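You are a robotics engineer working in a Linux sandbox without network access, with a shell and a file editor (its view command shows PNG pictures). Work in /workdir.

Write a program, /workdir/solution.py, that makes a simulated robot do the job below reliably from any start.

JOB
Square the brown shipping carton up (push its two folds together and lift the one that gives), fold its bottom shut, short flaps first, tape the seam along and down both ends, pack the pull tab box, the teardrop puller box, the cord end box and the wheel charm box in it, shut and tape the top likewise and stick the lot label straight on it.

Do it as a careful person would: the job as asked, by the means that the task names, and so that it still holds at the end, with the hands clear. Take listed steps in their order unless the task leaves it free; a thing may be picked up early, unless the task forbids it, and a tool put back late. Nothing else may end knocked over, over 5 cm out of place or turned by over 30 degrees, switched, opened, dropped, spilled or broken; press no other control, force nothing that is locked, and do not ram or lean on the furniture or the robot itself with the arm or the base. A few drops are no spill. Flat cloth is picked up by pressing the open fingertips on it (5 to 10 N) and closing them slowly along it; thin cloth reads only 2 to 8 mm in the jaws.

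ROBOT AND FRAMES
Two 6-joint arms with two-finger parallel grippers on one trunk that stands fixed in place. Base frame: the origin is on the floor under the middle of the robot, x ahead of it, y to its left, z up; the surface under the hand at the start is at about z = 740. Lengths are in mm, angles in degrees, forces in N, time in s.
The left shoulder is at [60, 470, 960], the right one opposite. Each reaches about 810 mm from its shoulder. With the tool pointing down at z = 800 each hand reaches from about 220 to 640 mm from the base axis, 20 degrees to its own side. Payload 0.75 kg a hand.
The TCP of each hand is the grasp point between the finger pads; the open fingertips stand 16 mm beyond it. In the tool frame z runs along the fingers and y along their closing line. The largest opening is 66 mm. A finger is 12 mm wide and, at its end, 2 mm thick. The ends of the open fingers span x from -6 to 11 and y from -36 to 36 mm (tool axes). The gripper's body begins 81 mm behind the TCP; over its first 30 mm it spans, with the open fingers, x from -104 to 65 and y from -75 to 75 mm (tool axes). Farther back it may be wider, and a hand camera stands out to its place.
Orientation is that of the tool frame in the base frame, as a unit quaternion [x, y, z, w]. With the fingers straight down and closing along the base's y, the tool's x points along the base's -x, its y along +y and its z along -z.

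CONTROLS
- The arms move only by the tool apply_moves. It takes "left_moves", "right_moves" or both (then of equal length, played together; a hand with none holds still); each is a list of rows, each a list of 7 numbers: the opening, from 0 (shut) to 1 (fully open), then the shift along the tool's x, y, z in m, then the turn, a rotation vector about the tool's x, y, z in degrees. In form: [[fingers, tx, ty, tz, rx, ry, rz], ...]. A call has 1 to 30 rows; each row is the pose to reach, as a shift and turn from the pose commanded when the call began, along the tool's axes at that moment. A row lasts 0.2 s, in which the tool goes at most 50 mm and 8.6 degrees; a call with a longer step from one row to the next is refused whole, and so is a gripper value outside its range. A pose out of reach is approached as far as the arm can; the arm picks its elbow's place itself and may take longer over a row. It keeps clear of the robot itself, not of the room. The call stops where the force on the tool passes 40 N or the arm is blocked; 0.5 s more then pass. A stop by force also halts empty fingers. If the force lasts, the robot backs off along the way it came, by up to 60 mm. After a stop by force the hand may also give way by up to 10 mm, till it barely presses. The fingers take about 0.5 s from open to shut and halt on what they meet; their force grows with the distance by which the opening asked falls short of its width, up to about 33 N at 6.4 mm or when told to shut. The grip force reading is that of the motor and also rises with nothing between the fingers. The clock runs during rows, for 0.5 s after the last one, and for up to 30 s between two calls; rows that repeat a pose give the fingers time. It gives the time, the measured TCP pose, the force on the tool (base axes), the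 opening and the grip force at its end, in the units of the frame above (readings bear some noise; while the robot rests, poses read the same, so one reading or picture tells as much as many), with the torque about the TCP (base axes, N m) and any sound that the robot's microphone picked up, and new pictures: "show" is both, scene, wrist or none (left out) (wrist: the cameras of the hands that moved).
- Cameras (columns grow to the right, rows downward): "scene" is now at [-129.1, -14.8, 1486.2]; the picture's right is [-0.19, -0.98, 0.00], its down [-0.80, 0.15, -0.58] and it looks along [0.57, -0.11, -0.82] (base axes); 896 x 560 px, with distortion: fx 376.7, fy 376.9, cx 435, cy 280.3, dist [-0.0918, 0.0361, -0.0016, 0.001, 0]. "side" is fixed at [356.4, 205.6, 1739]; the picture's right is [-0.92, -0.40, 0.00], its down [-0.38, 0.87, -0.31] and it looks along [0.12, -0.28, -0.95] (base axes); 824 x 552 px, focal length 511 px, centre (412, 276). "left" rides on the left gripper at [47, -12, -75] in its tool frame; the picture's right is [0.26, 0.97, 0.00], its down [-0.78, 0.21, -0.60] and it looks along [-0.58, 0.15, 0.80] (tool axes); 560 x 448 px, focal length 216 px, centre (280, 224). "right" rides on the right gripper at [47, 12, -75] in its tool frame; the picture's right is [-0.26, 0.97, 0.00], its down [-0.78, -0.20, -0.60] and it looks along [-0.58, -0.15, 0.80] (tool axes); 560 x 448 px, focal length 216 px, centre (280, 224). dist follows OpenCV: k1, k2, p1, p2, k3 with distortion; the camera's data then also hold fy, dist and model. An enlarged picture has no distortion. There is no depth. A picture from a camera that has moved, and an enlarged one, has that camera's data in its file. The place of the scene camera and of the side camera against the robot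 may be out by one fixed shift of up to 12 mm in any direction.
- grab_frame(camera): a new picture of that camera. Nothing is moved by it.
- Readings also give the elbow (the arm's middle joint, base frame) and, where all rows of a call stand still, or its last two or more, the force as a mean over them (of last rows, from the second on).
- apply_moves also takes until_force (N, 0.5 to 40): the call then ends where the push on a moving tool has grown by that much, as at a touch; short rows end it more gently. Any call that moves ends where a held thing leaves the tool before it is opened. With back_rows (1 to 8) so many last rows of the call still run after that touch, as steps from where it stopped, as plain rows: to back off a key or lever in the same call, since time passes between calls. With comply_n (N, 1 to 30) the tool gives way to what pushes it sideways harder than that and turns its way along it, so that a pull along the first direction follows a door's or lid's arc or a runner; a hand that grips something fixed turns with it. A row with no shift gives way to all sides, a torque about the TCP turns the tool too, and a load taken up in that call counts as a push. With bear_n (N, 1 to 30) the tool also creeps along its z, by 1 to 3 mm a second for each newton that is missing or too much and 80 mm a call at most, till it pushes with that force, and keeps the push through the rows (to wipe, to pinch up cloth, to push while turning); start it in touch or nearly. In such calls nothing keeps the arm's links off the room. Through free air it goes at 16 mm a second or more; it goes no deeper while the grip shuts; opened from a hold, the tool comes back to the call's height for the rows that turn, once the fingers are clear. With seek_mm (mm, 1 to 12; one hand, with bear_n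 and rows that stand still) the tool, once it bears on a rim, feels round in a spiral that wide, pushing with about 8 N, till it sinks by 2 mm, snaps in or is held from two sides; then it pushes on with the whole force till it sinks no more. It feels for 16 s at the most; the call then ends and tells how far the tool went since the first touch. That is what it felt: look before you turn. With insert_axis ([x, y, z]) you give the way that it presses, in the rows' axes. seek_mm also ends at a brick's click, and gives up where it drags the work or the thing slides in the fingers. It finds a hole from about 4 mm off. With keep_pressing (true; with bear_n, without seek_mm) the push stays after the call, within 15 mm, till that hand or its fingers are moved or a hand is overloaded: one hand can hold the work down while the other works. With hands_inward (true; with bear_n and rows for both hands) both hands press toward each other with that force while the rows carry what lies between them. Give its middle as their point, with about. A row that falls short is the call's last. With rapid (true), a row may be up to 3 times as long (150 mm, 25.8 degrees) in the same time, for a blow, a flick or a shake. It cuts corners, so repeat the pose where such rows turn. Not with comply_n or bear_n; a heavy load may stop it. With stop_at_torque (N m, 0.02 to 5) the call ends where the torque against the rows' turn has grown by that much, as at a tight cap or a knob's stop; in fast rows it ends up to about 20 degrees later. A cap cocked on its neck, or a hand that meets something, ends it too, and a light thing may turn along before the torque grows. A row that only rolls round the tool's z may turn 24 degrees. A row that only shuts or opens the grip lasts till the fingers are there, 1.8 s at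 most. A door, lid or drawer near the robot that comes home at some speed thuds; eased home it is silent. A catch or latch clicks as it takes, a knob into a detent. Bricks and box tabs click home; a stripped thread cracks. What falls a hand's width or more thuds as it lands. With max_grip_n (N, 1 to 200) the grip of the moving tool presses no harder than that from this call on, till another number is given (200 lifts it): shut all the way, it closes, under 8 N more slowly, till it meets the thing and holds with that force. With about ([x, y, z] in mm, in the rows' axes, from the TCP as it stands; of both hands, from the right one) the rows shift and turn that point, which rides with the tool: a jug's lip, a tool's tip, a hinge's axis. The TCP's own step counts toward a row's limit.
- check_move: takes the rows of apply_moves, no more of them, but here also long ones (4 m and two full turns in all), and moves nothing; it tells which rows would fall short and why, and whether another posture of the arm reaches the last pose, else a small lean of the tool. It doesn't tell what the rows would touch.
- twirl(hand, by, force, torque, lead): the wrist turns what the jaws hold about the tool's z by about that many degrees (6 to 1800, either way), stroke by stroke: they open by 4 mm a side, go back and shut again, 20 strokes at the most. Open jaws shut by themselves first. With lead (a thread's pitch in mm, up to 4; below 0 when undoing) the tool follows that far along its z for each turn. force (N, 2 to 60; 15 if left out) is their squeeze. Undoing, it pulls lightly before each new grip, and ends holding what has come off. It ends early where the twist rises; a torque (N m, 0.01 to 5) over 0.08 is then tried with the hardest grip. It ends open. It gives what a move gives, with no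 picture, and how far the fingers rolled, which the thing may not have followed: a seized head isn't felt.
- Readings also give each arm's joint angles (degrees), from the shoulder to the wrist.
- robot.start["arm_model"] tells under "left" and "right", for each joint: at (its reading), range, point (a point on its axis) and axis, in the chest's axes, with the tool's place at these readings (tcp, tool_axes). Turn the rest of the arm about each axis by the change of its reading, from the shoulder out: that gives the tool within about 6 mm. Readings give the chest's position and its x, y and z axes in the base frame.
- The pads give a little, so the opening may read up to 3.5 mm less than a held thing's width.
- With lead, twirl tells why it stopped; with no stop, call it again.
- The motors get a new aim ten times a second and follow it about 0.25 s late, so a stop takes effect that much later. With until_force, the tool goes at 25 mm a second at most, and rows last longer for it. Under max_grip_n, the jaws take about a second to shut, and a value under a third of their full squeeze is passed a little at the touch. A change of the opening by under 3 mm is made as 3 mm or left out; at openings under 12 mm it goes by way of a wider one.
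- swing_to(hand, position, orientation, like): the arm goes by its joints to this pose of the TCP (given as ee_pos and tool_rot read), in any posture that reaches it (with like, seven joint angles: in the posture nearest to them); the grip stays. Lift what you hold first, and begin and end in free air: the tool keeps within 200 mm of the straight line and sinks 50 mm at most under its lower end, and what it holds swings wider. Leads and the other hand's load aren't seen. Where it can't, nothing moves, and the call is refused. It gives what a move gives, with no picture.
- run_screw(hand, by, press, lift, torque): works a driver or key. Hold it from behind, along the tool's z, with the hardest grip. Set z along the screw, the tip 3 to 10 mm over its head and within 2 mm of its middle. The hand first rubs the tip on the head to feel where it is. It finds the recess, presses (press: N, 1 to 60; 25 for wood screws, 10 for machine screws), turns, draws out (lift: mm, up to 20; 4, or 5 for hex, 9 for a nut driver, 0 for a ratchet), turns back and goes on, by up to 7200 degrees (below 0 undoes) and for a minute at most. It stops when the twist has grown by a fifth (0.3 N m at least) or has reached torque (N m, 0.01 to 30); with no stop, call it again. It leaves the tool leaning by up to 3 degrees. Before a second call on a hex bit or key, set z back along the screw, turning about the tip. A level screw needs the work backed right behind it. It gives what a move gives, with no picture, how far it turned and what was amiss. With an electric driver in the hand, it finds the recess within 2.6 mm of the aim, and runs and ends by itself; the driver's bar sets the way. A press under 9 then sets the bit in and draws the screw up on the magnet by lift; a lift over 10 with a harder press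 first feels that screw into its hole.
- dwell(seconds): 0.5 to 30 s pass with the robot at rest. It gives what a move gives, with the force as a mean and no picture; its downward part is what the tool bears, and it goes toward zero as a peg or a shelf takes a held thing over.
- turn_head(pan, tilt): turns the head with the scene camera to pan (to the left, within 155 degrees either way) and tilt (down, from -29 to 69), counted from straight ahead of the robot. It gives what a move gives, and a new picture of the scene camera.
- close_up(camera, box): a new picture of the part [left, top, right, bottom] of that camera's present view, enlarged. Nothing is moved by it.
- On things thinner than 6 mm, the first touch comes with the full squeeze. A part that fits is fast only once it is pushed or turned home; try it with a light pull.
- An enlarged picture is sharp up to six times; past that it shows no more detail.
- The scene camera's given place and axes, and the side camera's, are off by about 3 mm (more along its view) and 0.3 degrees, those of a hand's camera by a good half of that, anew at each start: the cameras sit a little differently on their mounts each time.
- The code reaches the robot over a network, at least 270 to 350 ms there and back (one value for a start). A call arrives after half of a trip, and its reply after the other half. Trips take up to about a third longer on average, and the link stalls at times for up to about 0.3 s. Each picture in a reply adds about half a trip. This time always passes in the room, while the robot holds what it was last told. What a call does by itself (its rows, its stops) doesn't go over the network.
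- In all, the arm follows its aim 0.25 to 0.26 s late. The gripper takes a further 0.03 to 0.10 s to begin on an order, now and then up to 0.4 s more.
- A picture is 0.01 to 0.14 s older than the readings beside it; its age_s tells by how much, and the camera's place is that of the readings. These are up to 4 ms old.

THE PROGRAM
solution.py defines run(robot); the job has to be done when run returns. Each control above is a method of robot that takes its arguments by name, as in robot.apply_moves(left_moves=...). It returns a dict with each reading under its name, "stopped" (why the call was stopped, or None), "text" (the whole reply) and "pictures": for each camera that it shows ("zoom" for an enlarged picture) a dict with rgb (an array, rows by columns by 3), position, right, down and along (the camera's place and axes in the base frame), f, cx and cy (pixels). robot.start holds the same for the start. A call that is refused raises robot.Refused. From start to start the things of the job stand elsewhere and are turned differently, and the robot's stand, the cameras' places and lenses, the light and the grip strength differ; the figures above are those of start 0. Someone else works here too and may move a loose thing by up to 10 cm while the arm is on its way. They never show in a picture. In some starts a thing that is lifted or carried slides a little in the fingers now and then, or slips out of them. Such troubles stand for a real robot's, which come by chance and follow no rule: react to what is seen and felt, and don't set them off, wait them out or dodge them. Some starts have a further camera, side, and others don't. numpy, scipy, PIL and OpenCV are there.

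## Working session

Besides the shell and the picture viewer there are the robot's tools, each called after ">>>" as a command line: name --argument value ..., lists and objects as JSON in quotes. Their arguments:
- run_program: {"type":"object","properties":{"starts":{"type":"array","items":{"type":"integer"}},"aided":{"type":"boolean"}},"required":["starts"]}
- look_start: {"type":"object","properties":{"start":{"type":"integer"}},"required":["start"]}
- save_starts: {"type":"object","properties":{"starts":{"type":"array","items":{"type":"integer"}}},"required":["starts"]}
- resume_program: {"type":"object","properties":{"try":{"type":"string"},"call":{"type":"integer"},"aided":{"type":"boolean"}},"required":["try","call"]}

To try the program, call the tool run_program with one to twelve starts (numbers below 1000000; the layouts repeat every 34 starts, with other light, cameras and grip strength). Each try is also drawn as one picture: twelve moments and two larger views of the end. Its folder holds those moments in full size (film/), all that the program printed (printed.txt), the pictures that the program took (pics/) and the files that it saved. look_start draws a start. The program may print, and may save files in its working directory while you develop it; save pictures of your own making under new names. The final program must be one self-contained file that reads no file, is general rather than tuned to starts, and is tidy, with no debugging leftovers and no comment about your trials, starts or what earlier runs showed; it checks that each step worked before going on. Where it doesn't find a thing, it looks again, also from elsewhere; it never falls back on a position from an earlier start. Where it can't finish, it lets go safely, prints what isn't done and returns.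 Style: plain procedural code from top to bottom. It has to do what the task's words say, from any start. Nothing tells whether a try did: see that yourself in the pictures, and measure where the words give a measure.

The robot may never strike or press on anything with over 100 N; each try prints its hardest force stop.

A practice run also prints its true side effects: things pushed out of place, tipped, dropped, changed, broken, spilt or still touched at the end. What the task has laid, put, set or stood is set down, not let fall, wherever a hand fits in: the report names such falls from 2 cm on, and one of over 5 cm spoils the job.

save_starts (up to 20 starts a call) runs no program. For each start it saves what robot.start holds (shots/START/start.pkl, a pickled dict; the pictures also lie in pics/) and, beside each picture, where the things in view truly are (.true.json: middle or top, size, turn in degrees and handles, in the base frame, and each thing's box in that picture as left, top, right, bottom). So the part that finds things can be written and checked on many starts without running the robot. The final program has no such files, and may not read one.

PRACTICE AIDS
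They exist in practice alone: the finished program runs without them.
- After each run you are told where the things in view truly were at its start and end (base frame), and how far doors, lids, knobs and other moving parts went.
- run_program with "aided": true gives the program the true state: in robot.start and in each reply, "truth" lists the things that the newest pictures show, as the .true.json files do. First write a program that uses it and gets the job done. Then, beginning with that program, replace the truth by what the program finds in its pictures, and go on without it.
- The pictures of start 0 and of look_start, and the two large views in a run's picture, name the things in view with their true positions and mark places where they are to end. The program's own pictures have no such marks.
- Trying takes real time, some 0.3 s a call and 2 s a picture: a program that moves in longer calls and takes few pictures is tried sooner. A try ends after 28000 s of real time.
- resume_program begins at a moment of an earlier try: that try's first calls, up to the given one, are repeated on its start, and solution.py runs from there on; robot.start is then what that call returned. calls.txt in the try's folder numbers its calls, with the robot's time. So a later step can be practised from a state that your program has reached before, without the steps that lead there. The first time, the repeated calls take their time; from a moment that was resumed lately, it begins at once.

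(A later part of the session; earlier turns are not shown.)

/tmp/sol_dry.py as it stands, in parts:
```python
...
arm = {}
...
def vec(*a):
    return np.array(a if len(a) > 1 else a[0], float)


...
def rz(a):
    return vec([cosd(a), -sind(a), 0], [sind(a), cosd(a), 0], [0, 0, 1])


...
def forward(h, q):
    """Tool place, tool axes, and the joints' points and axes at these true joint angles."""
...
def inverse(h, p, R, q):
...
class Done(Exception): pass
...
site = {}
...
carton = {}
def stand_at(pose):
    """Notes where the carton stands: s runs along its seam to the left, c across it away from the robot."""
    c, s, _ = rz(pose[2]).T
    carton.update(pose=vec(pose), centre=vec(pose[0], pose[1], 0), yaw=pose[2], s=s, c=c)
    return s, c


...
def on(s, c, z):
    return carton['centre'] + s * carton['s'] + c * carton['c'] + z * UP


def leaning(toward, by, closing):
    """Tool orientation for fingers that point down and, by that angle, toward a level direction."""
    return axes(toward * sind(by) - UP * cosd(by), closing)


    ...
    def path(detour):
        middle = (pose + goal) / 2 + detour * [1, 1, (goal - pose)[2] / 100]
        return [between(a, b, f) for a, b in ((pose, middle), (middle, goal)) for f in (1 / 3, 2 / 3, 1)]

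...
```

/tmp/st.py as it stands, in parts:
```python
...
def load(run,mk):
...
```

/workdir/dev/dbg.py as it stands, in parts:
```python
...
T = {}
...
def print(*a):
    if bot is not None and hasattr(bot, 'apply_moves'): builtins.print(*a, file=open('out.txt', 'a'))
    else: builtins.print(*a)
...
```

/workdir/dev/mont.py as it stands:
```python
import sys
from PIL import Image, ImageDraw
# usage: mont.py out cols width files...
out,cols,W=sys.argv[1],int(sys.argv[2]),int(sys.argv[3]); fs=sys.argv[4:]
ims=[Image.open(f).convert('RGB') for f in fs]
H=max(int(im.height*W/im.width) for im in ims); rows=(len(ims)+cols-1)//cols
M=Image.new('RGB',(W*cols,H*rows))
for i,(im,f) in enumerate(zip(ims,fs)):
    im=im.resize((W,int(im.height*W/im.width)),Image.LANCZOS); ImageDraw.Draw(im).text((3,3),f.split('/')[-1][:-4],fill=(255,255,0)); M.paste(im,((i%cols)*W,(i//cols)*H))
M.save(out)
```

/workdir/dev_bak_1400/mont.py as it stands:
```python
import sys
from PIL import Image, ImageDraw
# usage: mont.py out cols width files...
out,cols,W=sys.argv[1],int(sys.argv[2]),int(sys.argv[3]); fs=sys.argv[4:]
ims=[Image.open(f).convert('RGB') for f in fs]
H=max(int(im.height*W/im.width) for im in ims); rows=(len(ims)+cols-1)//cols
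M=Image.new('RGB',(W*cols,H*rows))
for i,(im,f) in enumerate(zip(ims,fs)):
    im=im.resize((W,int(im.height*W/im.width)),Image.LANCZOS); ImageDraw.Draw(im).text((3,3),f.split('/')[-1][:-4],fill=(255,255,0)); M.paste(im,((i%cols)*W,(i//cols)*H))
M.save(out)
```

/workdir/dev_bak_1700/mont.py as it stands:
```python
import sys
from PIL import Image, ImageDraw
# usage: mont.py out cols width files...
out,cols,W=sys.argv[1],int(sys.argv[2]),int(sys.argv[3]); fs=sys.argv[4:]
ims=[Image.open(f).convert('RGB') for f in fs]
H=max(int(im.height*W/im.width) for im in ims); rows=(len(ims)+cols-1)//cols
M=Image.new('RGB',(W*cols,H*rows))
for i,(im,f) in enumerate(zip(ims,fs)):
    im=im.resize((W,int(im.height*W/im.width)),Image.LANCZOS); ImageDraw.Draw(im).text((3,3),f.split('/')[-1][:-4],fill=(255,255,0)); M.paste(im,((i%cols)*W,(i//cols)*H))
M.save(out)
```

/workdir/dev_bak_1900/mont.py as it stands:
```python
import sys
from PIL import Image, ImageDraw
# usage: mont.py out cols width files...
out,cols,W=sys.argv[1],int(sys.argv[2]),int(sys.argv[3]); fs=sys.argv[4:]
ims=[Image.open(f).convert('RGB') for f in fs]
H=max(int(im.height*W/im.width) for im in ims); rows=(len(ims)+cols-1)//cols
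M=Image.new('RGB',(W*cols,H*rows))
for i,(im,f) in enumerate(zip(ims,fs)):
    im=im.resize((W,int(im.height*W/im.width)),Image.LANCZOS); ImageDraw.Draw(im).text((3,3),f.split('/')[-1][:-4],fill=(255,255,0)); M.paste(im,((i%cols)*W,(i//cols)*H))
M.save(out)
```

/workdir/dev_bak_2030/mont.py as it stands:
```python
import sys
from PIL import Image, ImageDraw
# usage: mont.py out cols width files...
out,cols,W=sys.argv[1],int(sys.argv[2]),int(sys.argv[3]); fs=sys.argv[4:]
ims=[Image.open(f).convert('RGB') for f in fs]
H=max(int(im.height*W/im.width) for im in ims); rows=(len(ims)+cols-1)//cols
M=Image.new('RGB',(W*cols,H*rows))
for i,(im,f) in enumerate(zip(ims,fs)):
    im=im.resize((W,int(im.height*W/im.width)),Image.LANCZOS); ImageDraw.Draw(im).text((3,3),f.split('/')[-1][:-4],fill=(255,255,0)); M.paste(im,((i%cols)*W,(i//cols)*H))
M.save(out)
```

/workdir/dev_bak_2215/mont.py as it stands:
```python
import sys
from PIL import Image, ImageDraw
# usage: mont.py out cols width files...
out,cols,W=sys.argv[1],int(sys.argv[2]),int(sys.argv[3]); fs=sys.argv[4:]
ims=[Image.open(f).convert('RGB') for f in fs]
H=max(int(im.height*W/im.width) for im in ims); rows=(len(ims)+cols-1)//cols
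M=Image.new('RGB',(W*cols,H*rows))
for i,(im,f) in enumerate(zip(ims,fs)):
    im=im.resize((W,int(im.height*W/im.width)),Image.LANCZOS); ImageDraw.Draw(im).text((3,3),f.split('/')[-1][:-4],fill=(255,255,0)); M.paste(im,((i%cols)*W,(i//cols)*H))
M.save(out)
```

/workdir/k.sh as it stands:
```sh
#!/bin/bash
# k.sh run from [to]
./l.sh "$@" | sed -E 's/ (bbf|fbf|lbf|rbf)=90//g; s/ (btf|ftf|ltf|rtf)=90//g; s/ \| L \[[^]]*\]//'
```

```bash
cd /workdir; awk '$1>770 && $1<800' runs/105_start96/log.txt | cut -c1-250 | sed -E 's/tape_up:[0-9]+ //'; echo; t=$(grep -B3 -m1 "an end wall was not" runs/105_start93/out.txt | head -1 | sed -E 's/^\[([0-9]+)\].*/\1/'); awk -v t=$t '$1>t-16 && $1<t+3' runs/105_start93/log.txt | cut -c1-250| sed -E 's/tape_up:[0-9]+ //'; grep -B14 -A6 -m1 "an end wall was not" runs/105_start93/out.txt | cut -c1-200
```

```text
773 tape_seam:1404 r [329 22 921] e[-4.4 -2.9 -4.7] r[-0 2 -1] F[-0 -14 3] w22.2 q[86 35 74 -102 60 -113]
776 tape_seam:1404 r [324 33 921] e[-15.4 7.2 -24.6] r[3 5 -0] F[-0 -19 -4] w21.8 q[87 38 71 -100 60 -110]
779 tape_seam:1407 r [324 33 899] e[5.3 4.7 6.8] r[1 -2 0] F[-1 -15 -2] w21.8 q[87 44 66 -106 62 -119]
780 tape_seam:1408 settle:339 r [324 33 899] e[3.5 0.9 3 ] r[-1 -1 0] F[-0 24 -10] w21.8 q[87 44 66 -105 61 -120]
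782 tape_seam:1408 settle:339 r [324 33 899] e[0.9 -0 0.5] r[-0 -0 0] F[1 25 -9] w21.8 q[87 44 67 -104 61 -120]
785 tape_seam:1410 l [393 9 913] e[4.1 13.9 -0.4] r[4 -8 -4] F[-3 1 33] w24.2 q[35 37 75 55 69 -108] | r [328 24 899] e[0.3 2.5 0.9] r[-0 -0 0] F[-1 24 -10] w21.8 q[87 43 69 -105 61 -118]
786 tape_seam:1411 tape_wall:1357 r [329 22 898] e[8 -6.9 8.5] r[0 -1 -2] F[-1 -12 -1] w22.6 q[86 43 69 -105 62 -120]
788 tape_seam:1411 tape_wall:1357 r [329 22 898] e[21.7 -22.1 13.3] r[-3 -2 -4] F[-2 -16 -2] w23.0 q[85 43 69 -105 63 -128]
790 tape_seam:1411 tape_wall:1357 r [329 22 898] e[21.1 -20.3 12.1] r[-2 -2 -3] F[0 2 -2] w23.0 q[85 43 69 -105 63 -133]
792 tape_seam:1411 tape_wall:1357 r [329 22 898] e[21.7 -20.8 13.5] r[-3 -2 -3] F[-1 -7 -1] w23.0 q[85 43 69 -105 63 -138]
794 tape_seam:1411 tape_wall:1357 r [329 22 898] e[22.4 -20.1 13.1] r[-3 -2 -3] F[-1 -7 0] w23.0 q[85 43 69 -105 62 -143]
796 tape_seam:1411 tape_wall:1357 r [329 22 898] e[22.2 -20.2 13.4] r[-3 -2 -3] F[0 0 -1] w23.0 q[85 43 69 -105 62 -148]

731 tape_seam:1410 l [405 14 913] e[6.5 16 -3.5] r[4 -8 -4] F[-2 -1 31] w23.8 q[34 38 73 55 69 -108] | r [342 38 899] e[2.1 0.8 -8.2] r[-1 -1 0] F[3 29 -10] w21.8 q[85 51 56 -104 63 -124]
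731 tape_seam:1410 l [405 14 913] e[6.5 16 -3.5] r[4 -8 -4] F[-2 -1 31] w23.8 q[34 38 73 55 69 -108] | r [342 38 899] e[2.1 0.8 -8.2] r[-1 -1 0] F[3 29 -10] w21.8 q[85 51 56 -104 63 -124]
733 tape_seam:1411 tape_wall:1357 r [343 35 898] e[7.5 -9.2 1.4] r[-1 -1 -2] F[-3 -4 -4] w22.9 q[84 51 56 -103 64 -127]
736 tape_seam:1411 tape_wall:1357 r [343 35 898] e[6 -8.2 -1.7] r[-0 -1 -2] F[-2 3 -5] w24.1 q[84 51 55 -103 64 -132]
739 tape_seam:1411 tape_wall:1357 r [343 35 898] e[20.9 -24 4.2] r[-4 -2 -3] F[2 18 -10] w24.1 q[83 51 56 -103 63 -140]
742 tape_seam:1411 tape_wall:1357 r [343 35 898] e[20.8 -25.1 5.2] r[-4 -2 -3] F[3 25 -11] w24.1 q[83 51 57 -102 63 -145]
s92       t=711 d [ -3.    4.1 861.2] yaw -0.3 tilt 0 bbf=90 fbf=90 lbf=90 lw=90 rbf=90 | L [ 9.2  7.5 -1.7] R [-0.7 -6.4 -5.4] roller [ 86.7  -1.7 920.7] a 45
   >> heard: rip
s112      t=714 d [ -3.    4.1 861.2] yaw -0.3 tilt 0 bbf=90 fbf=90 lbf=90 lw=90 rbf=90 | L [ 9.2  7.6 -1.7] R [-1.  -5.5 -6.7] roller [103.8   0.8 921.1] a 42
s124      t=716 d [ -3.    4.  861.3] yaw -0.3 tilt 0 bbf=90 fbf=90 lbf=90 lw=90 rbf=90 | L [ 9.2  7.7 -1.6] R [ 12.4 -14.2 -26.2] roller [136.3  -8.4 895.9] a 48
s136      t=719 d [ -3.    4.  861.3] yaw -0.3 tilt 0 bbf=90 fbf=90 lbf=90 lw=90 rbf=90 | L [ 9.2  7.8 -1.7] R [ 12.9 -11.2 -25.6] roller [151.3  -6.1 895.1] a 49
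beyond    t=724 d [ -3.    4.  861.3] yaw -0.3 tilt 0 bbf=90 fbf=90 lbf=90 lw=90 rbf=90 | L [ 9.3  7.8 -1.7] R [ 1.1  1.2 -0.2] roller [137.    7.5 899.9] a 36
   >> stopped in row 6 (right hand): the force on the tool passed its limit at 40 N (the readings are from after the stop); the commanded pose is now the measured one
[733] wall-11    F 3.5 w 22.9 pry 0.0
   >> heard: rip
[736] wall-11    F 3.8 w 24.1 pry 5.0
[739] wall-11    F 0.3 w 24.1 pry 10.0
[742] wall-11    F 0.1 w 24.1 pry 15.0
[745] wall-11    F 0.2 w 24.1 pry 20.0
[748] wall-11    F 0.0 w 24.1 pry 25.0
Trying again, as an end wall was not felt.
   >> heard: snap
[775] gun19 [-9.2 -0.2 -1.5 -0.2 -5.1  0.3] share 0.67
[775]   gun true roller [-193.6  -36.7   -4.3] rot [-1.6 -4.2  1. ] seen [-189.7  -33.3  -12.6]
[796] carton20 [ 386.9 -121.4   16.     0.6] share 0.79
[809] carton21 [ 387.7 -121.5   15.9   -0.8] share 0.90
clasped   t=822 d [ -2.5   5.3 862.2] yaw -0.2 tilt 0 bbf=90 fbf=90 lbf=90 lw=90 rbf=90 rw=90 | L [-0.1  2.1  0. ] R [-0.6  3.6  2.7] 
```

```bash
cd /workdir; for r in runs/105_start* runs/102_start* runs/100_start*; do echo -n "$(basename $r): "; grep -E "^down " $r/out.txt | sed -E 's/^down +t=([0-9]+).* d \[([^]]*)\] yaw ([-0-9.]+).*/t\1 [\2] \3;/' | cut -c1-60| tr '\n' ' '; echo; done | cut -c1-200 | head -5; grep -m3 "down" runs/105_start96/out.txt
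```

```text
105_start77: t736 [ -0.1   4.2 788.7] -0.3; t955 [ -0.8   3.6 787.3] -0.0; 
105_start88: t776 [  1.9   6.6 788. ] -0.8; t1034 [  1.7  -0.6 787.5] -0.3; t1348 [  2.3   2.5 787.3] 0.3; 
105_start89: t773 [  0.7   6.2 787.4] -0.0; t1010 [ -2.1   2.7 787.5] -0.8; t1327 [ -2.7   7.5 787.3] 0.5; 
105_start90: t813 [ -5.3   7.5 791.5] -3.3; t1047 [ -3.5   7.9 787.2] -1.0; t1363 [ -2.8   8.1 787.3] 0.2; 
105_start91: t752 [  3.1   9.8 788.8] 0.1; t976 [ -1.1   4.6 787.4] -0.5; t1295 [ -0.8   8.7 787.4] 0.6; 
down      t=643 d [  2.   11.3 861.4] yaw 3.8 tilt 0 btf=2 lbf=89 lw=87 rbf=92 rw=87 | L [ 1.3 16.3  6.3] R [2.6 3.7 6.3] 
down      t=863 d [  2.8  14.  861.3] yaw 5.1 tilt 0 bbf=90 btf=2 lbf=90 lw=87 rbf=92 rw=87 | L [ 3.  25.2  4.2] R [2.6 2.5 5.7] 
Setting down was held up, as the tape gun slipped out of the hand.
```

```bash
cd /workdir; for r in runs/105_start* runs/102_start78; do grep -E "tape_seam:[0-9]+ l .*\| r" $r/log.txt | awk 'NR%4==3' | sed -E 's/tape_up:[0-9]+ tape_seam:[0-9]+ //; s/ \| r.*//' | sed "s/^/$(basename $r) /"; done | cut -c1-150; ls runs/105_start96/film runs/105_start93/film; ls runs/105_start96/ | head -30
```

```text
105_start77 627 l [387 3 913] e[5.6 14.8 -2.6] r[4 -8 -4] F[3 -3 32] w24.1 q[37 37 75 56 68 -108]
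105_start77 1187 l [399 7 840] e[5.9 11 -1.8] r[4 -5 -3] F[2 -3 30] w23.3 q[36 46 73 59 65 -113]
105_start88 668 l [393 6 913] e[3.7 14.1 0.5] r[5 -5 -2] F[-3 1 35] w23.0 q[36 38 74 56 69 -104]
105_start88 1252 l [399 3 840] e[4.1 9.4 -0.7] r[4 -5 -3] F[-6 1 32] w23.0 q[36 47 72 59 65 -112]
105_start89 668 l [390 -2 913] e[3.9 14.1 -0.1] r[3 -7 -4] F[-3 0 34] w23.5 q[38 38 73 56 68 -107]
105_start89 1231 l [400 6 840] e[5.6 8.7 0.5] r[4 -5 -3] F[0 -4 32] w22.9 q[36 46 73 59 65 -112]
105_start90 702 l [373 4 913] e[2.7 13.3 -4.1] r[3 -8 -5] F[-3 1 30] w24.1 q[38 34 81 57 66 -110]
105_start90 1268 l [400 4 840] e[6.1 11.1 -5.5] r[4 -8 -5] F[3 -5 26] w23.9 q[36 46 75 59 64 -116]
105_start91 649 l [394 8 913] e[4.1 14.6 -2.7] r[4 -8 -4] F[1 -1 33] w23.2 q[36 38 74 55 69 -108]
105_start91 1197 l [398 8 840] e[6.3 13.2 -3 ] r[4 -6 -4] F[6 -4 30] w24.4 q[35 46 74 59 65 -115]
105_start92 598 l [390 4 913] e[4.4 10 1.1] r[4 -5 -2] F[3 -6 35] w22.7 q[37 37 76 57 67 -105]
105_start93 731 l [405 14 913] e[6.5 16 -3.5] r[4 -8 -4] F[-2 -1 31] w23.8 q[34 38 73 55 69 -108]
105_start93 968 l [398 3 913] e[6 14.8 -3.8] r[4 -8 -4] F[-4 1 32] w23.6 q[36 39 73 55 69 -108]
105_start93 1558 l [397 8 840] e[6 14.2 -4.7] r[4 -8 -5] F[-4 2 28] w23.8 q[36 45 76 58 65 -117]
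105_start94 664 l [396 19 913] e[5 13.9 -3.3] r[4 -8 -4] F[5 -3 33] w24.1 q[34 37 76 55 69 -110]
105_start94 1304 l [400 10 840] e[6.7 12.1 -2.8] r[4 -5 -3] F[0 -2 30] w23.2 q[35 46 74 59 66 -114]
105_start95 626 l [387 11 913] e[4.3 13.8 -2.3] r[3 -8 -4] F[4 -4 33] w23.6 q[36 37 76 56 68 -109]
105_start95 1180 l [397 5 840] e[5.2 10.6 -1.9] r[4 -5 -3] F[-0 -3 30] w23.2 q[36 47 73 59 65 -113]
105_start96 785 l [393 9 913] e[4.1 13.9 -0.4] r[4 -8 -4] F[-3 1 33] w24.2 q[35 37 75 55 69 -108]
105_start97 705 l [386 3 913] e[5.8 13.8 -0.1] r[3 -8 -4] F[3 -4 34] w24.0 q[37 37 76 57 67 -109]
105_start97 1292 l [398 7 840] e[3.9 9.3 1.1] r[4 -5 -3] F[-1 -2 32] w23.0 q[36 46 74 60 64 -113]
102_start78 782 l [396 4 913] e[4.6 13.3 0.2] r[5 -5 -2] F[-0 -1 36] w22.6 q[36 40 70 55 69 -102]
102_start78 998 l [397 3 913] e[5.5 10.7 -0 ] r[4 -5 -1] F[-1 0 32] w22.6 q[36 40 70 56 69 -102]
runs/105_start93/film:
00_0s.png
01_1349s.png
02_1480s.png
03_1519s.png
04_1542s.png
05_1552s.png
06_1574s.png
07_1650s.png
08_1715s.png
09_1770s.png
10_1815s.png
11_1842s.png

runs/105_start96/film:
00_0s.png
01_552s.png
02_699s.png
03_730s.png
04_753s.png
05_772s.png
06_783s.png
07_861s.png
08_913s.png
09_921s.png
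10_930s.png
11_980s.png
calls.txt
carton01.pkl
carton01.png
carton02.pkl
carton02.png
carton03.pkl
carton03.png
carton04.pkl
carton04.png
carton05.pkl
carton05.png
carton06.pkl
carton06.png
carton07.pkl
carton07.png
carton08.pkl
carton08.png
carton09.pkl
carton09.png
carton10.pkl
carton10.png
carton11.pkl
carton11.png
carton12.pkl
carton12.png
carton13.pkl
carton13.png
carton14.pkl
carton14.png
carton15.pkl
```

View /workdir/runs/105_start96/film/06_783s.png

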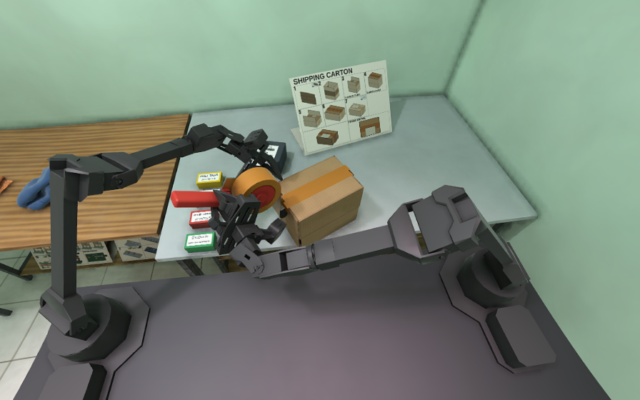

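```bash
cd /workdir; cat /tmp/st.py; cat > /tmp/a1.py <<'E'
import sys; sys.path.insert(0,'/tmp'); sys.path.insert(0,'/workdir')
from st import *
import numpy as np
np.set_printoptions(precision=1,suppress=True)
load('105_start96','gunb')
S.stand_at(S.vec(383,-89,25.9)); S.carton['top']=909
a=S.arm['left']; a['contact']=S.TIP
s,c=S.carton['s'],S.carton['c']
away=S.rz(S.site['taping'][2]+44)[:,0]
R=S.leaning(-away,58,np.cross(away,S.UP)); p=S.on(84,52,913)
q,_=S.inverse('left',p-R@S.TIP,R,S.vec(35,37,75,55,69,-108))
print('plan',q,'offset',a['offset'])
p0,R0,pts,lines=S.forward('left',q)
F=3*s-12*S.UP
tq=np.cross(lines,p-pts)@F/1000
print('torque',tq,'lead',np.degrees(tq/S.STIFFNESS))
print('points',pts)
J=np.cross(lines,p-pts).T/1000
C=J@np.diag(1/S.STIFFNESS)@J.T*1000
B=np.column_stack([s,c,S.UP]); print(B.T@C@B)
print('R',R)
print('body',(S.HAND_BODY-S.TIP)@R.T@B+[84,52,913])
E
python3 /tmp/a1.py; grep -n "def log\|q\[" dev/dbg.py | cut -c1-300; awk '$1>752 && $1<763' runs/105_start96/log.txt | cut -c1-200
```

```text
import sys,glob,json,pickle,zlib,base64
sys.path.insert(0,'/workdir')
import numpy as np
import solution as S
def load(run,mk):
    d=sorted(glob.glob(f'/workdir/runs/{run}*'),key=len)[0]
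    L=[l for l in open(d+'/marks.txt') if l.split()[0]==mk]
    if not L: return None
    st=pickle.loads(zlib.decompress(base64.b64decode(json.loads(L[-1].split(' ',1)[1])['blob'])))
    for k in ('arm','eyes','seen','site','carton','gun'):
        getattr(S,k).clear(); getattr(S,k).update(st[k])
    S.latest['time']=0
    return st
plan [  35.9   38.7   76.5   63.6   68.3 -106.9] offset [-0.9 -0.9  0.1  1.7  0.8 -3.1]
torque [-0.3  6.6  4.3 -2.3 -0.2  0. ] lead [ -0.3   1.4   1.1 -13.   -0.3   0. ]
points [[  60.1  470.1  911.9]
 [  60.1  470.1  959.9]
 [ 249.6  333.  1156.9]
 [ 396.4  226.9 1072. ]
 [ 469.7  173.8 1029.6]
 [ 432.3   93.4  974. ]]
[[ 2.1  0.6 -1.9]
 [ 0.6  5.7 -0.7]
 [-1.9 -0.7  4.2]]
R [[ 0.2  0.9 -0.4]
 [ 0.5 -0.4 -0.8]
 [-0.8  0.  -0.5]]
body [[ 200.3   76.2  999.5]
 [ 185.9   58.5  985.2]
 [  83.9  170.8  999.5]
 [  69.5  153.1  985.2]
 [ 217.7   97.6  955.4]
 [ 203.3   79.8  941.1]
 [ 101.3  192.2  955.4]
 [  86.9  174.4  941.1]
 [ 182.9  135.6  918.8]
 [ 171.1  121.1  907.2]
 [ 145.6  165.9  918.8]
 [ 133.9  151.4  907.2]
 [ 148.9   97.  1086. ]
 [ 127.5   70.7 1064.8]
 [ 114.8  124.7 1086. ]
 [  93.4   98.4 1064.8]]
111:    if (q[2]<30 or (q-lo).min()<3 or (hi-q).min()<3) and latest['time']!=WARN[0]: WARN[0]=latest['time']; print('   !! limit',h,p,q)
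756 tape_up:1439 tape_seam:1396 r [383 -89 921] e[-1 2.9 3 ] r[1 1 -1] F[-2 -9 5] w21.8 q[62 -0 122 -123 53 -44]
761 tape_up:1439 tape_seam:1399 l [393 9 913] e[2.9 8.8 1.1] r[3 -4 -2] F[-2 2 32] w23.4 q[35 37 75 58 69 -105]
```

```bash
cd /workdir; grep -E "hold_shut:[0-9]+ l" runs/105_start96/log.txt | tail -3| cut -c1-200; grep -E "tape_seam:[0-9]+ l" runs/105_start96/log.txt | cut -c1-120; sed -n 100,112p dev/dbg.py | cut -c1-330; head -c 1500 runs/105_start96/calls.txt | tail -c 600
```

```text
879 tape_up:1437 hold_shut:1149 l [319 59 994] e[2.2 -1 -0.8] r[0 -0 0] F[-0 -0 -8] w65.9 q[46 4 132 139 41 43]
887 tape_up:1437 hold_shut:1150 l [347 -25 937] e[-2.9 2.3 -6.5] r[1 0 -0] F[1 -2 4] w65.9 q[59 25 79 2 49 -4]
889 tape_up:1437 hold_shut:1151 l [347 -25 913] e[-2.4 6.6 -2 ] r[2 1 -0] F[1 -4 27] w33.1 q[59 26 81 2 46 -4]
718 tape_up:1439 tape_seam:1384 l [351 -23 913] e[-2.1 3.9 -1.8] r[1 -0 -1] F[-2 5 19] w33.9 q[58 26 81 4 45 -9] | r [43
744 tape_up:1439 tape_seam:1387 l [351 -23 913] e[-2.7 4.9 -1.7] r[1 0 -1] F[-2 5 20] w33.9 q[58 26 81 4 46 -9] | r [428
761 tape_up:1439 tape_seam:1399 l [393 9 913] e[2.9 8.8 1.1] r[3 -4 -2] F[-2 2 32] w23.4 q[35 37 75 58 69 -105]
785 tape_up:1439 tape_seam:1410 l [393 9 913] e[4.1 13.9 -0.4] r[4 -8 -4] F[-3 1 33] w24.2 q[35 37 75 55 69 -108] | r [3
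    A=vec(A)*[-1,1,1];B=vec(B); r,e=Rotation.align_vectors(B-B.mean(0),A-A.mean(0)); F=r.as_matrix(); c=B.mean(0)-F@A.mean(0)
    if show: builtins.print('   carton',c,'X',np.round(F[:,0],2).tolist(),'Z',np.round(F[:,2],2).tolist(),f'n{len(A)} e{e/len(A)**.5:.1f}',' '.join(f"{''.join(w[0] for w in n.split()[1:])}={t['now']:.0f}" for n, t in sorted(T.items()) if 'now' in t and abs(t['now']) > 1.5),file=open('out.txt','a'))
    return c,F
_take=take_readings
def take_readings(reply):
    for l in reply.get('text','').split('\n'):
        if l and not l.startswith(('time:','left_','right_','chest','head','left joints allow','right joints allow','picture','truth')) and 'stops so far' not in l: print('   >>',l[:260])
    return _take(reply)
_command_for=command_for
def command_for(h,p,R,push):
    r=_command_for(h,p,R,push); q=arm[h]['q']; lo,hi=arm[h]['range']
    if (q[2]<30 or (q-lo).min()<3 or (hi-q).min()<3) and latest['time']!=WARN[0]: WARN[0]=latest['time']; print('   !! limit',h,p,q)
    return r
 76.9 s close_up
48 77.5 s close_up
49 78.2 s close_up
50 80.6 s dwell
51 81.0 s close_up
52 83.4 s close_up
53 85.4 s apply_moves
54 91.0 s apply_moves
55 91.4 s close_up
56 92.0 s grab_frame
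57 92.7 s grab_frame
58 94.2 s apply_moves
59 94.7 s close_up
60 99.0 s apply_moves
61 100.8 s apply_moves
62 101.2 s grab_frame
63 101.7 s grab_frame
64 104.8 s apply_moves
65 106.1 s apply_moves
66 107.4 s apply_moves
67 108.9 s apply_moves
68 109.3 s grab_frame
69 109.9 s grab_frame
70 111.8 s apply_moves
71 113.7 s apply_moves
72 116.4 s apply_moves
73 117.7 s apply_moves
74 118.1 s grab_frame
75 118
```

```bash
cd /workdir; python3 dev/mont.py v/a.png 3 1800 runs/105_start96/carton24.png runs/105_start93/carton20.png runs/102_start78/carton2[0-1].png; awk '$1>800 && $1<835' runs/105_start96/log.txt | cut -c1-170 | tail -5
```

```text
820 let_go:1693 put_gun_down:1339 r [457 -551 785] e[2.4 1.2 3.2] r[-0 -1 0] F[-12 2 3] w21.8 q[-7 28 110 -13 44 0]
821 let_go:1693 put_gun_down:1340 r [467 -560 774] e[4 1.9 5.5] r[-0 -1 1] F[-13 3 7] w21.8 q[-12 31 105 -2 46 -9]
824 let_go:1693 put_gun_down:1342 r [467 -560 954] e[-1.3 0.4 1.4] r[0 -0 0] F[1 1 -6] w52.6 q[-12 13 96 -1 75 -10]
827 let_go:1710 r [470 -560 1009] e[-0.6 0.2 2.7] r[0 -0 0] F[-0 -1 -6] w65.5 q[-12 11 87 -1 85 -10]
834 tape_up:1432 let_go:1710 l [409 44 1000] e[1.9 0.5 1 ] r[0 0 -0] F[1 -0 -6] w36.7 q[31 32 69 59 79 -97]
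```

View /workdir/v/a.png

```text
read_image /workdir/v/a.png failed: ret.returncode=1, ret.stderr=b'convert: the picture is 5400x1131 pixels; each side may be at most 4096\n'
```

```bash
cd /workdir; python3 dev/mont.py v/a.png 3 600 runs/105_start96/carton24.png runs/105_start93/carton20.png runs/102_start78/carton2[0-1].png
```

```text
(no output)
```

View /workdir/v/a.png

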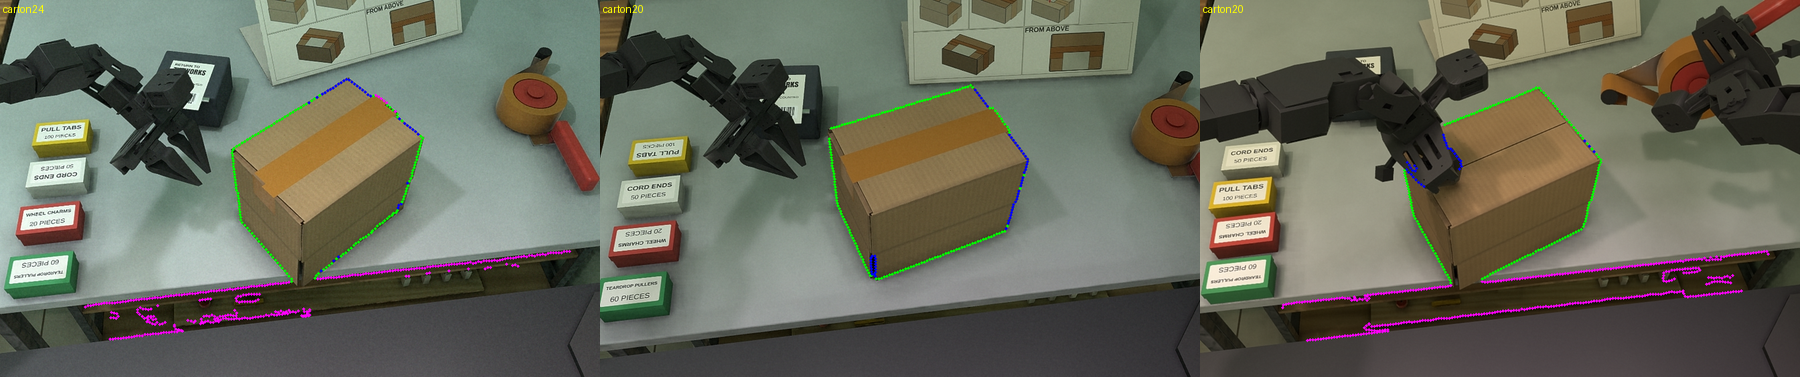

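```bash
cd /workdir; CUT=170 ./k.sh 105_start92 packw | head -30; ls runs/105_start92/pics | tail -30 | tr '\n' ' '; tail -22 runs/105_start92/log.txt | cut -c1-150; cat dev/vision.py | sed -n 1,172p
```

```text
[964] -- packw
[980] last look wheel None
[982] search wheel charm box
Trying again, as the wheel charm box was not found.
[1017] search wheel charm box
Trying again, as the wheel charm box was not found.
[1042] search wheel charm box
TROUBLE Trouble('the wheel charm box was not found') ['run:2272', 'attempt:2301', 'attempt:1724', 'pack_box:1564', 'park_box:2024', 'find:894']
Stopped, as the wheel charm box was not found. Not done: pack the boxes, shut its top, tape its top, stick the label on.
575_zoom.json 575_zoom.png 579_zoom.json 579_zoom.png 580_zoom.json 580_zoom.png 582_zoom.json 582_zoom.png 586_zoom.json 586_zoom.png 592_zoom.json 592_zoom.png 593_zoom.json 593_zoom.png 594_zoom.json 594_zoom.png 596_zoom.json 596_zoom.png 601_zoom.json 601_zoom.png 607_zoom.json 607_zoom.png 608_zoom.json 608_zoom.png 609_zoom.json 609_zoom.png 611_zoom.json 611_zoom.png 615_zoom.json 615_zoom.png 993 pack_box:1565 take_box:1954 hover:904 find:890 sightings:881 rest:848 l [240 520 1040] e[0.8 -0.5 -0.9] r[0 0 -0] F[8 2 4] w65.9 q[-15 -33 122 -0 
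998 pack_box:1565 take_box:1954 hover:904 find:890 sightings:885 l [330 360 1050] e[0.9 -0.2 0.1] r[-0 -0 0] F[-6 2 -3] w65.9 q[10 -13 105 17 89 -20]
999 pack_box:1565 take_box:1954 hover:904 find:890 sightings:887 rest:847 l [330 360 1050] e[1.4 -0.4 0.3] r[-0 -0 0] F[-4 2 -2] w65.9 q[10 -13 105 17
1002 pack_box:1565 take_box:1954 hover:904 find:890 sightings:887 rest:848 l [240 520 1040] e[-0.1 0.3 -0.2] r[0 0 0] F[7 2 4] w65.9 q[-15 -33 122 -0 
1007 pack_box:1565 take_box:1954 hover:904 find:890 sightings:885 r [330 -160 1050] e[2.3 -0.5 -0.4] r[-0 -0 -0] F[-8 -5 -3] w65.6 q[36 -3 97 25 68 -3
1008 pack_box:1565 take_box:1954 hover:904 find:890 sightings:887 rest:847 r [330 -160 1050] e[2.4 -0.1 -0.1] r[0 -0 -0] F[-7 -5 -3] w65.6 q[36 -3 97 
1013 pack_box:1565 take_box:1954 hover:904 find:890 sightings:887 rest:848 r [240 -520 1040] e[1.7 0.1 0.1] r[0 0 0] F[-4 1 -5] w65.6 q[-15 -31 119 -0
1015 let_go:1710 l [240 520 1040] e[-1.8 0.4 -1.1] r[0 0 0] F[3 -1 1] w65.9 q[-15 -33 122 -0 91 -15] | r [240 -520 1040] e[1.9 -0.1 0.3] r[0 0 -0] F[-
1022 pack_box:1564 park_box:2024 find:890 sightings:885 l [330 360 1050] e[-2 -0.6 0.3] r[0 -0 0] F[-7 3 -4] w65.9 q[10 -13 106 17 89 -20]
1024 pack_box:1564 park_box:2024 find:890 sightings:887 rest:847 l [330 360 1050] e[-1.7 -0.9 0.7] r[0 -0 0] F[-6 3 -4] w65.9 q[10 -13 105 17 89 -20]
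1027 pack_box:1564 park_box:2024 find:890 sightings:887 rest:848 l [240 520 1040] e[-0.3 0 1 ] r[-0 0 0] F[6 1 4] w65.9 q[-15 -33 122 0 91 -15]
1032 pack_box:1564 park_box:2024 find:890 sightings:885 r [330 -160 1050] e[-0.5 0.5 1.4] r[0 -0 0] F[-8 -6 -4] w65.6 q[36 -3 97 25 69 -30]
1033 pack_box:1564 park_box:2024 find:890 sightings:887 rest:847 r [330 -160 1050] e[-0.2 0.8 1.7] r[0 -0 0] F[-7 -5 -3] w65.6 q[36 -3 97 25 69 -30]
1038 pack_box:1564 park_box:2024 find:890 sightings:887 rest:848 r [240 -520 1040] e[1.3 -0.2 1.5] r[-0 0 -0] F[-5 2 -6] w65.6 q[-15 -31 119 -0 92 -15
1040 let_go:1710 l [240 520 1040] e[-2.4 0.4 0 ] r[0 0 0] F[4 1 0] w65.9 q[-15 -33 122 -0 92 -15] | r [240 -520 1040] e[1.4 -0.6 1.9] r[-0 0 -0] F[-4 
1047 pack_box:1564 park_box:2024 find:890 sightings:885 l [330 360 1050] e[0.2 -2.3 0.5] r[-0 -0 -0] F[-8 1 -5] w65.9 q[10 -13 105 17 89 -20]
1049 pack_box:1564 park_box:2024 find:890 sightings:887 rest:847 l [330 360 1050] e[0.6 -2.6 0.7] r[-0 -0 -0] F[-7 1 -4] w65.9 q[10 -12 105 17 89 -20]
1052 pack_box:1564 park_box:2024 find:890 sightings:887 rest:848 l [240 520 1040] e[-1.3 -0.1 -0.3] r[0 -0 0] F[7 2 3] w65.9 q[-15 -33 122 -0 91 -15]
1056 pack_box:1564 park_box:2024 find:890 sightings:885 r [330 -160 1050] e[1 2.9 1.2] r[0 -0 0] F[-8 -6 -4] w65.6 q[37 -2 97 25 68 -30]
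1058 pack_box:1564 park_box:2024 find:890 sightings:887 rest:847 r [330 -160 1050] e[1.9 3.7 2 ] r[0 -0 0] F[-6 -3 -4] w65.6 q[37 -2 96 25 68 -30]
1063 pack_box:1564 park_box:2024 find:890 sightings:887 rest:848 r [240 -520 1040] e[0.5 -0.3 0.5] r[-0 0 -0] F[-5 1 -5] w65.6 q[-15 -31 119 -0 92 -15
1064 let_go:1710 l [240 520 1040] e[-3.2 -0.1 -1.5] r[0 0 0] F[3 1 1] w65.9 q[-15 -33 122 -0 91 -15] | r [240 -520 1040] e[0.5 -0.6 0.8] r[-0 0 -0] F[


# ---------------------------------------------------------------- pictures

eyes = {}


def mount_eye(camera, picture):
    """Notes a camera's lens and its place: on its hand, or in the base frame for the scene camera."""
    p, R = arm[camera]['read'] if camera in arm else (np.zeros(3), np.eye(3))
    eyes[camera] = dict(camera=camera, position=R.T @ (vec(picture['position']) - p), f=picture['f'],
                        axes=R.T @ np.column_stack([picture[k] for k in ('right', 'down', 'along')]),
                        centre=vec(picture['cx'], picture['cy']), size=vec(picture['rgb'].shape[1::-1]))


def project(view, points):
    local = (vec(points) - view['position']) @ view['axes']
    return local[:, :2] / np.maximum(local[:, 2:], 20) * view['f'] + view['centre']


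def sample(view, image, points):
    """What an image of this view holds where these points show."""
    columns, rows = np.clip(project(view, points).astype(int), 0, vec(image.shape[::-1]).astype(int) - 1).T
    return image[rows, columns]


def cast(view, pixels, z):
    """Where the lines of sight through these pixels meet the level z."""
    rays = np.column_stack([(pixels - view['centre']) / view['f'], np.ones(len(pixels))]) @ view['axes'].T
    return view['position'] + rays * ((z - view['position'][2]) / np.minimum(rays[:, 2], -.01))[:, None]


def look(camera, points, margin=25):
    """An enlarged picture round these points (margin in mm), with its hues and the camera's true pose."""
    view = dict(eyes[camera])
    if camera in arm:
        p, R = arm[camera]['at'], arm[camera]['facing']
        view.update(position=p + R @ view['position'], axes=R @ view['axes'])
    pixels = project(view, points)
    margin *= view['f'] / np.linalg.norm(np.mean(points, 0) - view['position'])
    box = np.r_[np.clip(pixels.min(0) - margin, 0, view['size'] - 40), np.clip(pixels.max(0) + margin, 40, view['size'])]
    return develop(view, bot.close_up(camera=camera, box=[int(v) for v in box])['pictures']['zoom'])


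def develop(view, picture):
    rgb = cv2.GaussianBlur(picture['rgb'].astype(np.float32), (0, 0), 1) + 4
    r, g, b = np.moveaxis(rgb, 2, 0)
    view.update(f=picture['f'], centre=vec(picture['cx'], picture['cy']), red=np.log(r / g), warm=np.log(g / b),
                light=rgb.mean(2), brown=r - b, white=np.log(b))
    view['rgb'] = picture['rgb']  # dbg
    return view


def hue(view, name):
    """The pixels that show card (taped or not), or one of the plain colours."""
    red, warm, light = view['red'], view['warm'], view['light']
    return {'card': (red > .04) & (red < .6) & (warm > .2) & (red < warm + .05) & (light > 35),
            'orange': (red > .2) & (warm > .62) & (red < warm - .2),
            'yellow': (red > -.08) & (red < .27) & (warm > .72),
            'green': (red < -.4) & (warm > .2),
            'red': (red > .55) & (warm < .5),
            'pink': (red > .2) & (red > warm + .1) & (light > 22)}[name]


def morph(mask, how, size):
    return cv2.morphologyEx(mask.astype(np.uint8), how, cv2.getStructuringElement(cv2.MORPH_ELLIPSE, (int(size) | 1,) * 2)) > 0


def block(xs, ys, zs):
    return vec([(x, y, z) for x in xs for y in ys for z in zs])


def disc(x, y, radius, zs):
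    return vec([(x + radius * cosd(a), y + radius * sind(a), z) for a in range(0, 360, 15) for z in zs])


def at(pose, points):
    """Points shifted and turned by a pose (x, y, yaw)."""
    return vec(points) @ rz(pose[2]).T + [pose[0], pose[1], 0]


def placed(pose, parts):
    return [at(pose, part) for part in parts]


def cover(view, parts):
    """The pixels that these convex parts would cover."""
    mask = np.zeros(view['light'].shape, np.uint8)
    for part in parts:
        cv2.fillConvexPoly(mask, cv2.convexHull(np.clip(project(view, part), -5000, 5000).astype(np.int32)), 1)
    return mask > 0


def outlines(mask, least=150):
    """The outlines of a mask's patches, largest first."""
    tidy = morph(morph(mask, cv2.MORPH_OPEN, 3), cv2.MORPH_CLOSE, 5)
    found = cv2.findContours(tidy.astype(np.uint8), cv2.RETR_EXTERNAL, cv2.CHAIN_APPROX_NONE)[0]
    return [c[:, 0] for c in sorted(found, key=cv2.contourArea, reverse=True) if cv2.contourArea(c) > least]


def patches(view, mask, z):
    """The mask's patches as rectangles on the level z: (x, y, yaw of the long side, length, width)."""
    found = []
    for line in outlines(mask):
        centre, sides, yaw = cv2.minAreaRect(cast(view, line + .5, z)[:, :2].astype(np.float32))
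        found.append(vec(*centre, yaw + 90 * (sides[0] < sides[1]), max(sides), min(sides)))
    return found


def rim(view, mask, parts):
    """Edge pixels of the mask's patches that lie mostly on these parts, without those next to the dark robot."""
    expected = cover(view, parts)
    found = [np.zeros((0, 2), int)]
    if (mask & expected).sum() > 200:
        hidden = morph(~mask & (view['light'] < .62 * np.median(view['light'][mask & expected])), cv2.MORPH_OPEN, 13)
        hidden = morph(hidden, cv2.MORPH_DILATE, 11)
        hidden[:3], hidden[-3:], hidden[:, :3], hidden[:, -3:] = True, True, True, True
        for line in outlines(mask):
            patch = cv2.fillPoly(np.zeros(mask.shape, np.uint8), [line], 1) > 0
            if (patch & expected).sum() > .35 * min(patch.sum(), expected.sum()):
                found.append(line[~hidden[line[:, 1], line[:, 0]]])
    return np.vstack(found)[::4] + .5


def gaps(view, edge, parts):
    """How far (about in mm) each edge pixel lies outside the silhouette of these convex parts."""
    each = []
    for part in parts:
        pixels = project(view, part)
        hull = pixels[cv2.convexHull(pixels.astype(np.float32), returnPoints=False)[:, 0]]
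        normal = (np.roll(hull, -1, 0) - hull)[:, ::-1] * [1, -1]
        normal /= np.linalg.norm(normal, axis=1, keepdims=True) + 1e-9
        each.append((edge @ normal.T - (hull * normal).sum(1)).max(1))
    return (np.min(each, 0) + .5) * np.linalg.norm(parts[0][0] - view['position']) / view['f']


def fit(misses, guess, spread, scales=(20, 12, 12, 8, 6, 4, 3, 2, 2, 1.5, 1, 1, 1, 1)):
    """Least squares that heeds outliers less and less, and stays within about spread of the guess."""
    x, spread = vec(guess), vec(spread)
    for scale in scales:
        r = misses(x)
        J = np.column_stack([(misses(x + d) - r) * 1000 for d in np.eye(len(x)) / 1000])
        weight = .12 / (scale ** 2 + r ** 2)
        x = x - np.linalg.solve(J.T @ (J * weight[:, None]) + np.diag(spread ** -2), J.T @ (weight * r) + (x - guess) / spread ** 2)
    return x


def overhead(view, image, pose, z, radius, scale):
    """The image as seen from above on the level z: a square round the pose, with its columns along the pose's x."""
    lens = vec([view['f'], 0, view['centre'][0] - .5], [0, view['f'], view['centre'][1] - .5], [0, 0, 1])
    plane = np.column_stack([scale * rz(pose[2])[:, :2], at(pose, [-radius, -radius, z]) - view['position']])
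    return cv2.warpPerspective(image.astype(np.float32), lens @ view['axes'].T @ plane, (int(2 * radius / scale) + 1,) * 2,
                               flags=cv2.INTER_LINEAR | cv2.WARP_INVERSE_MAP, borderMode=cv2.BORDER_REPLICATE)


def bright_rectangle(view, image, size, z, near, reach, scale, yaws):
    """The pose within reach at which a level rectangle is brighter than its surroundings on all four sides, and how clearly."""
    soft = cv2.GaussianBlur(image.astype(np.float32), (0, 0), max(scale, 1) * view['f'] / np.linalg.norm(vec(*near[:2], z) - view['position']))
    a, b = np.round(vec(size) / 2 / scale).astype(int)
    rim_width = max(a, b) + 2
    radius = reach + rim_width * scale
    best = None, -1
    for yaw in yaws:
        dy, dx = np.gradient(overhead(view, soft, (*near[:2], yaw), z, radius, scale), scale)
        steep = np.hypot(dx, dy) + .02 / scale
        ends, sides = cv2.blur(dx / steep, (1, 2 * b - 3)), cv2.blur(dy / steep, (2 * a - 3, 1))
        edges = vec([np.roll(ends, a, 1), -np.roll(ends, -a, 1), np.roll(sides, b, 0), -np.roll(sides, -b, 0)])
        score = (edges.min(0) + edges.mean(0) / 2)[rim_width:-rim_width, rim_width:-rim_width] / 1.5
        j, i = np.unravel_index(score.argmax(), score.shape)
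        if score[j, i] > best[1]:
            best = vec(*at((*near[:2], yaw), [i * scale - reach, j * scale - reach, 0])[:2], yaw), score[j, i]
    return best
```

```bash
cd /workdir; python3 dev/mont.py v/a.png 3 600 runs/105_start92/pics/{592,593,594,596,601,611}_zoom.png; grep -h -o '"camera": "[a-z]*"' runs/105_start92/pics/{592,593,594,596,601,611}_zoom.json; cat runs/105_start92/pics/596_zoom.json | head -c 600
```

```text
{"position": [289.9, 398.5, 1130.5], "right": [0.3164, 0.922, -0.2231], "down": [0.7864, -0.1235, 0.6053], "along": [0.5306, -0.3669, -0.7641], "f": 220.8, "cx": 273.9, "cy": 228.9, "age_s": 0.027}
```

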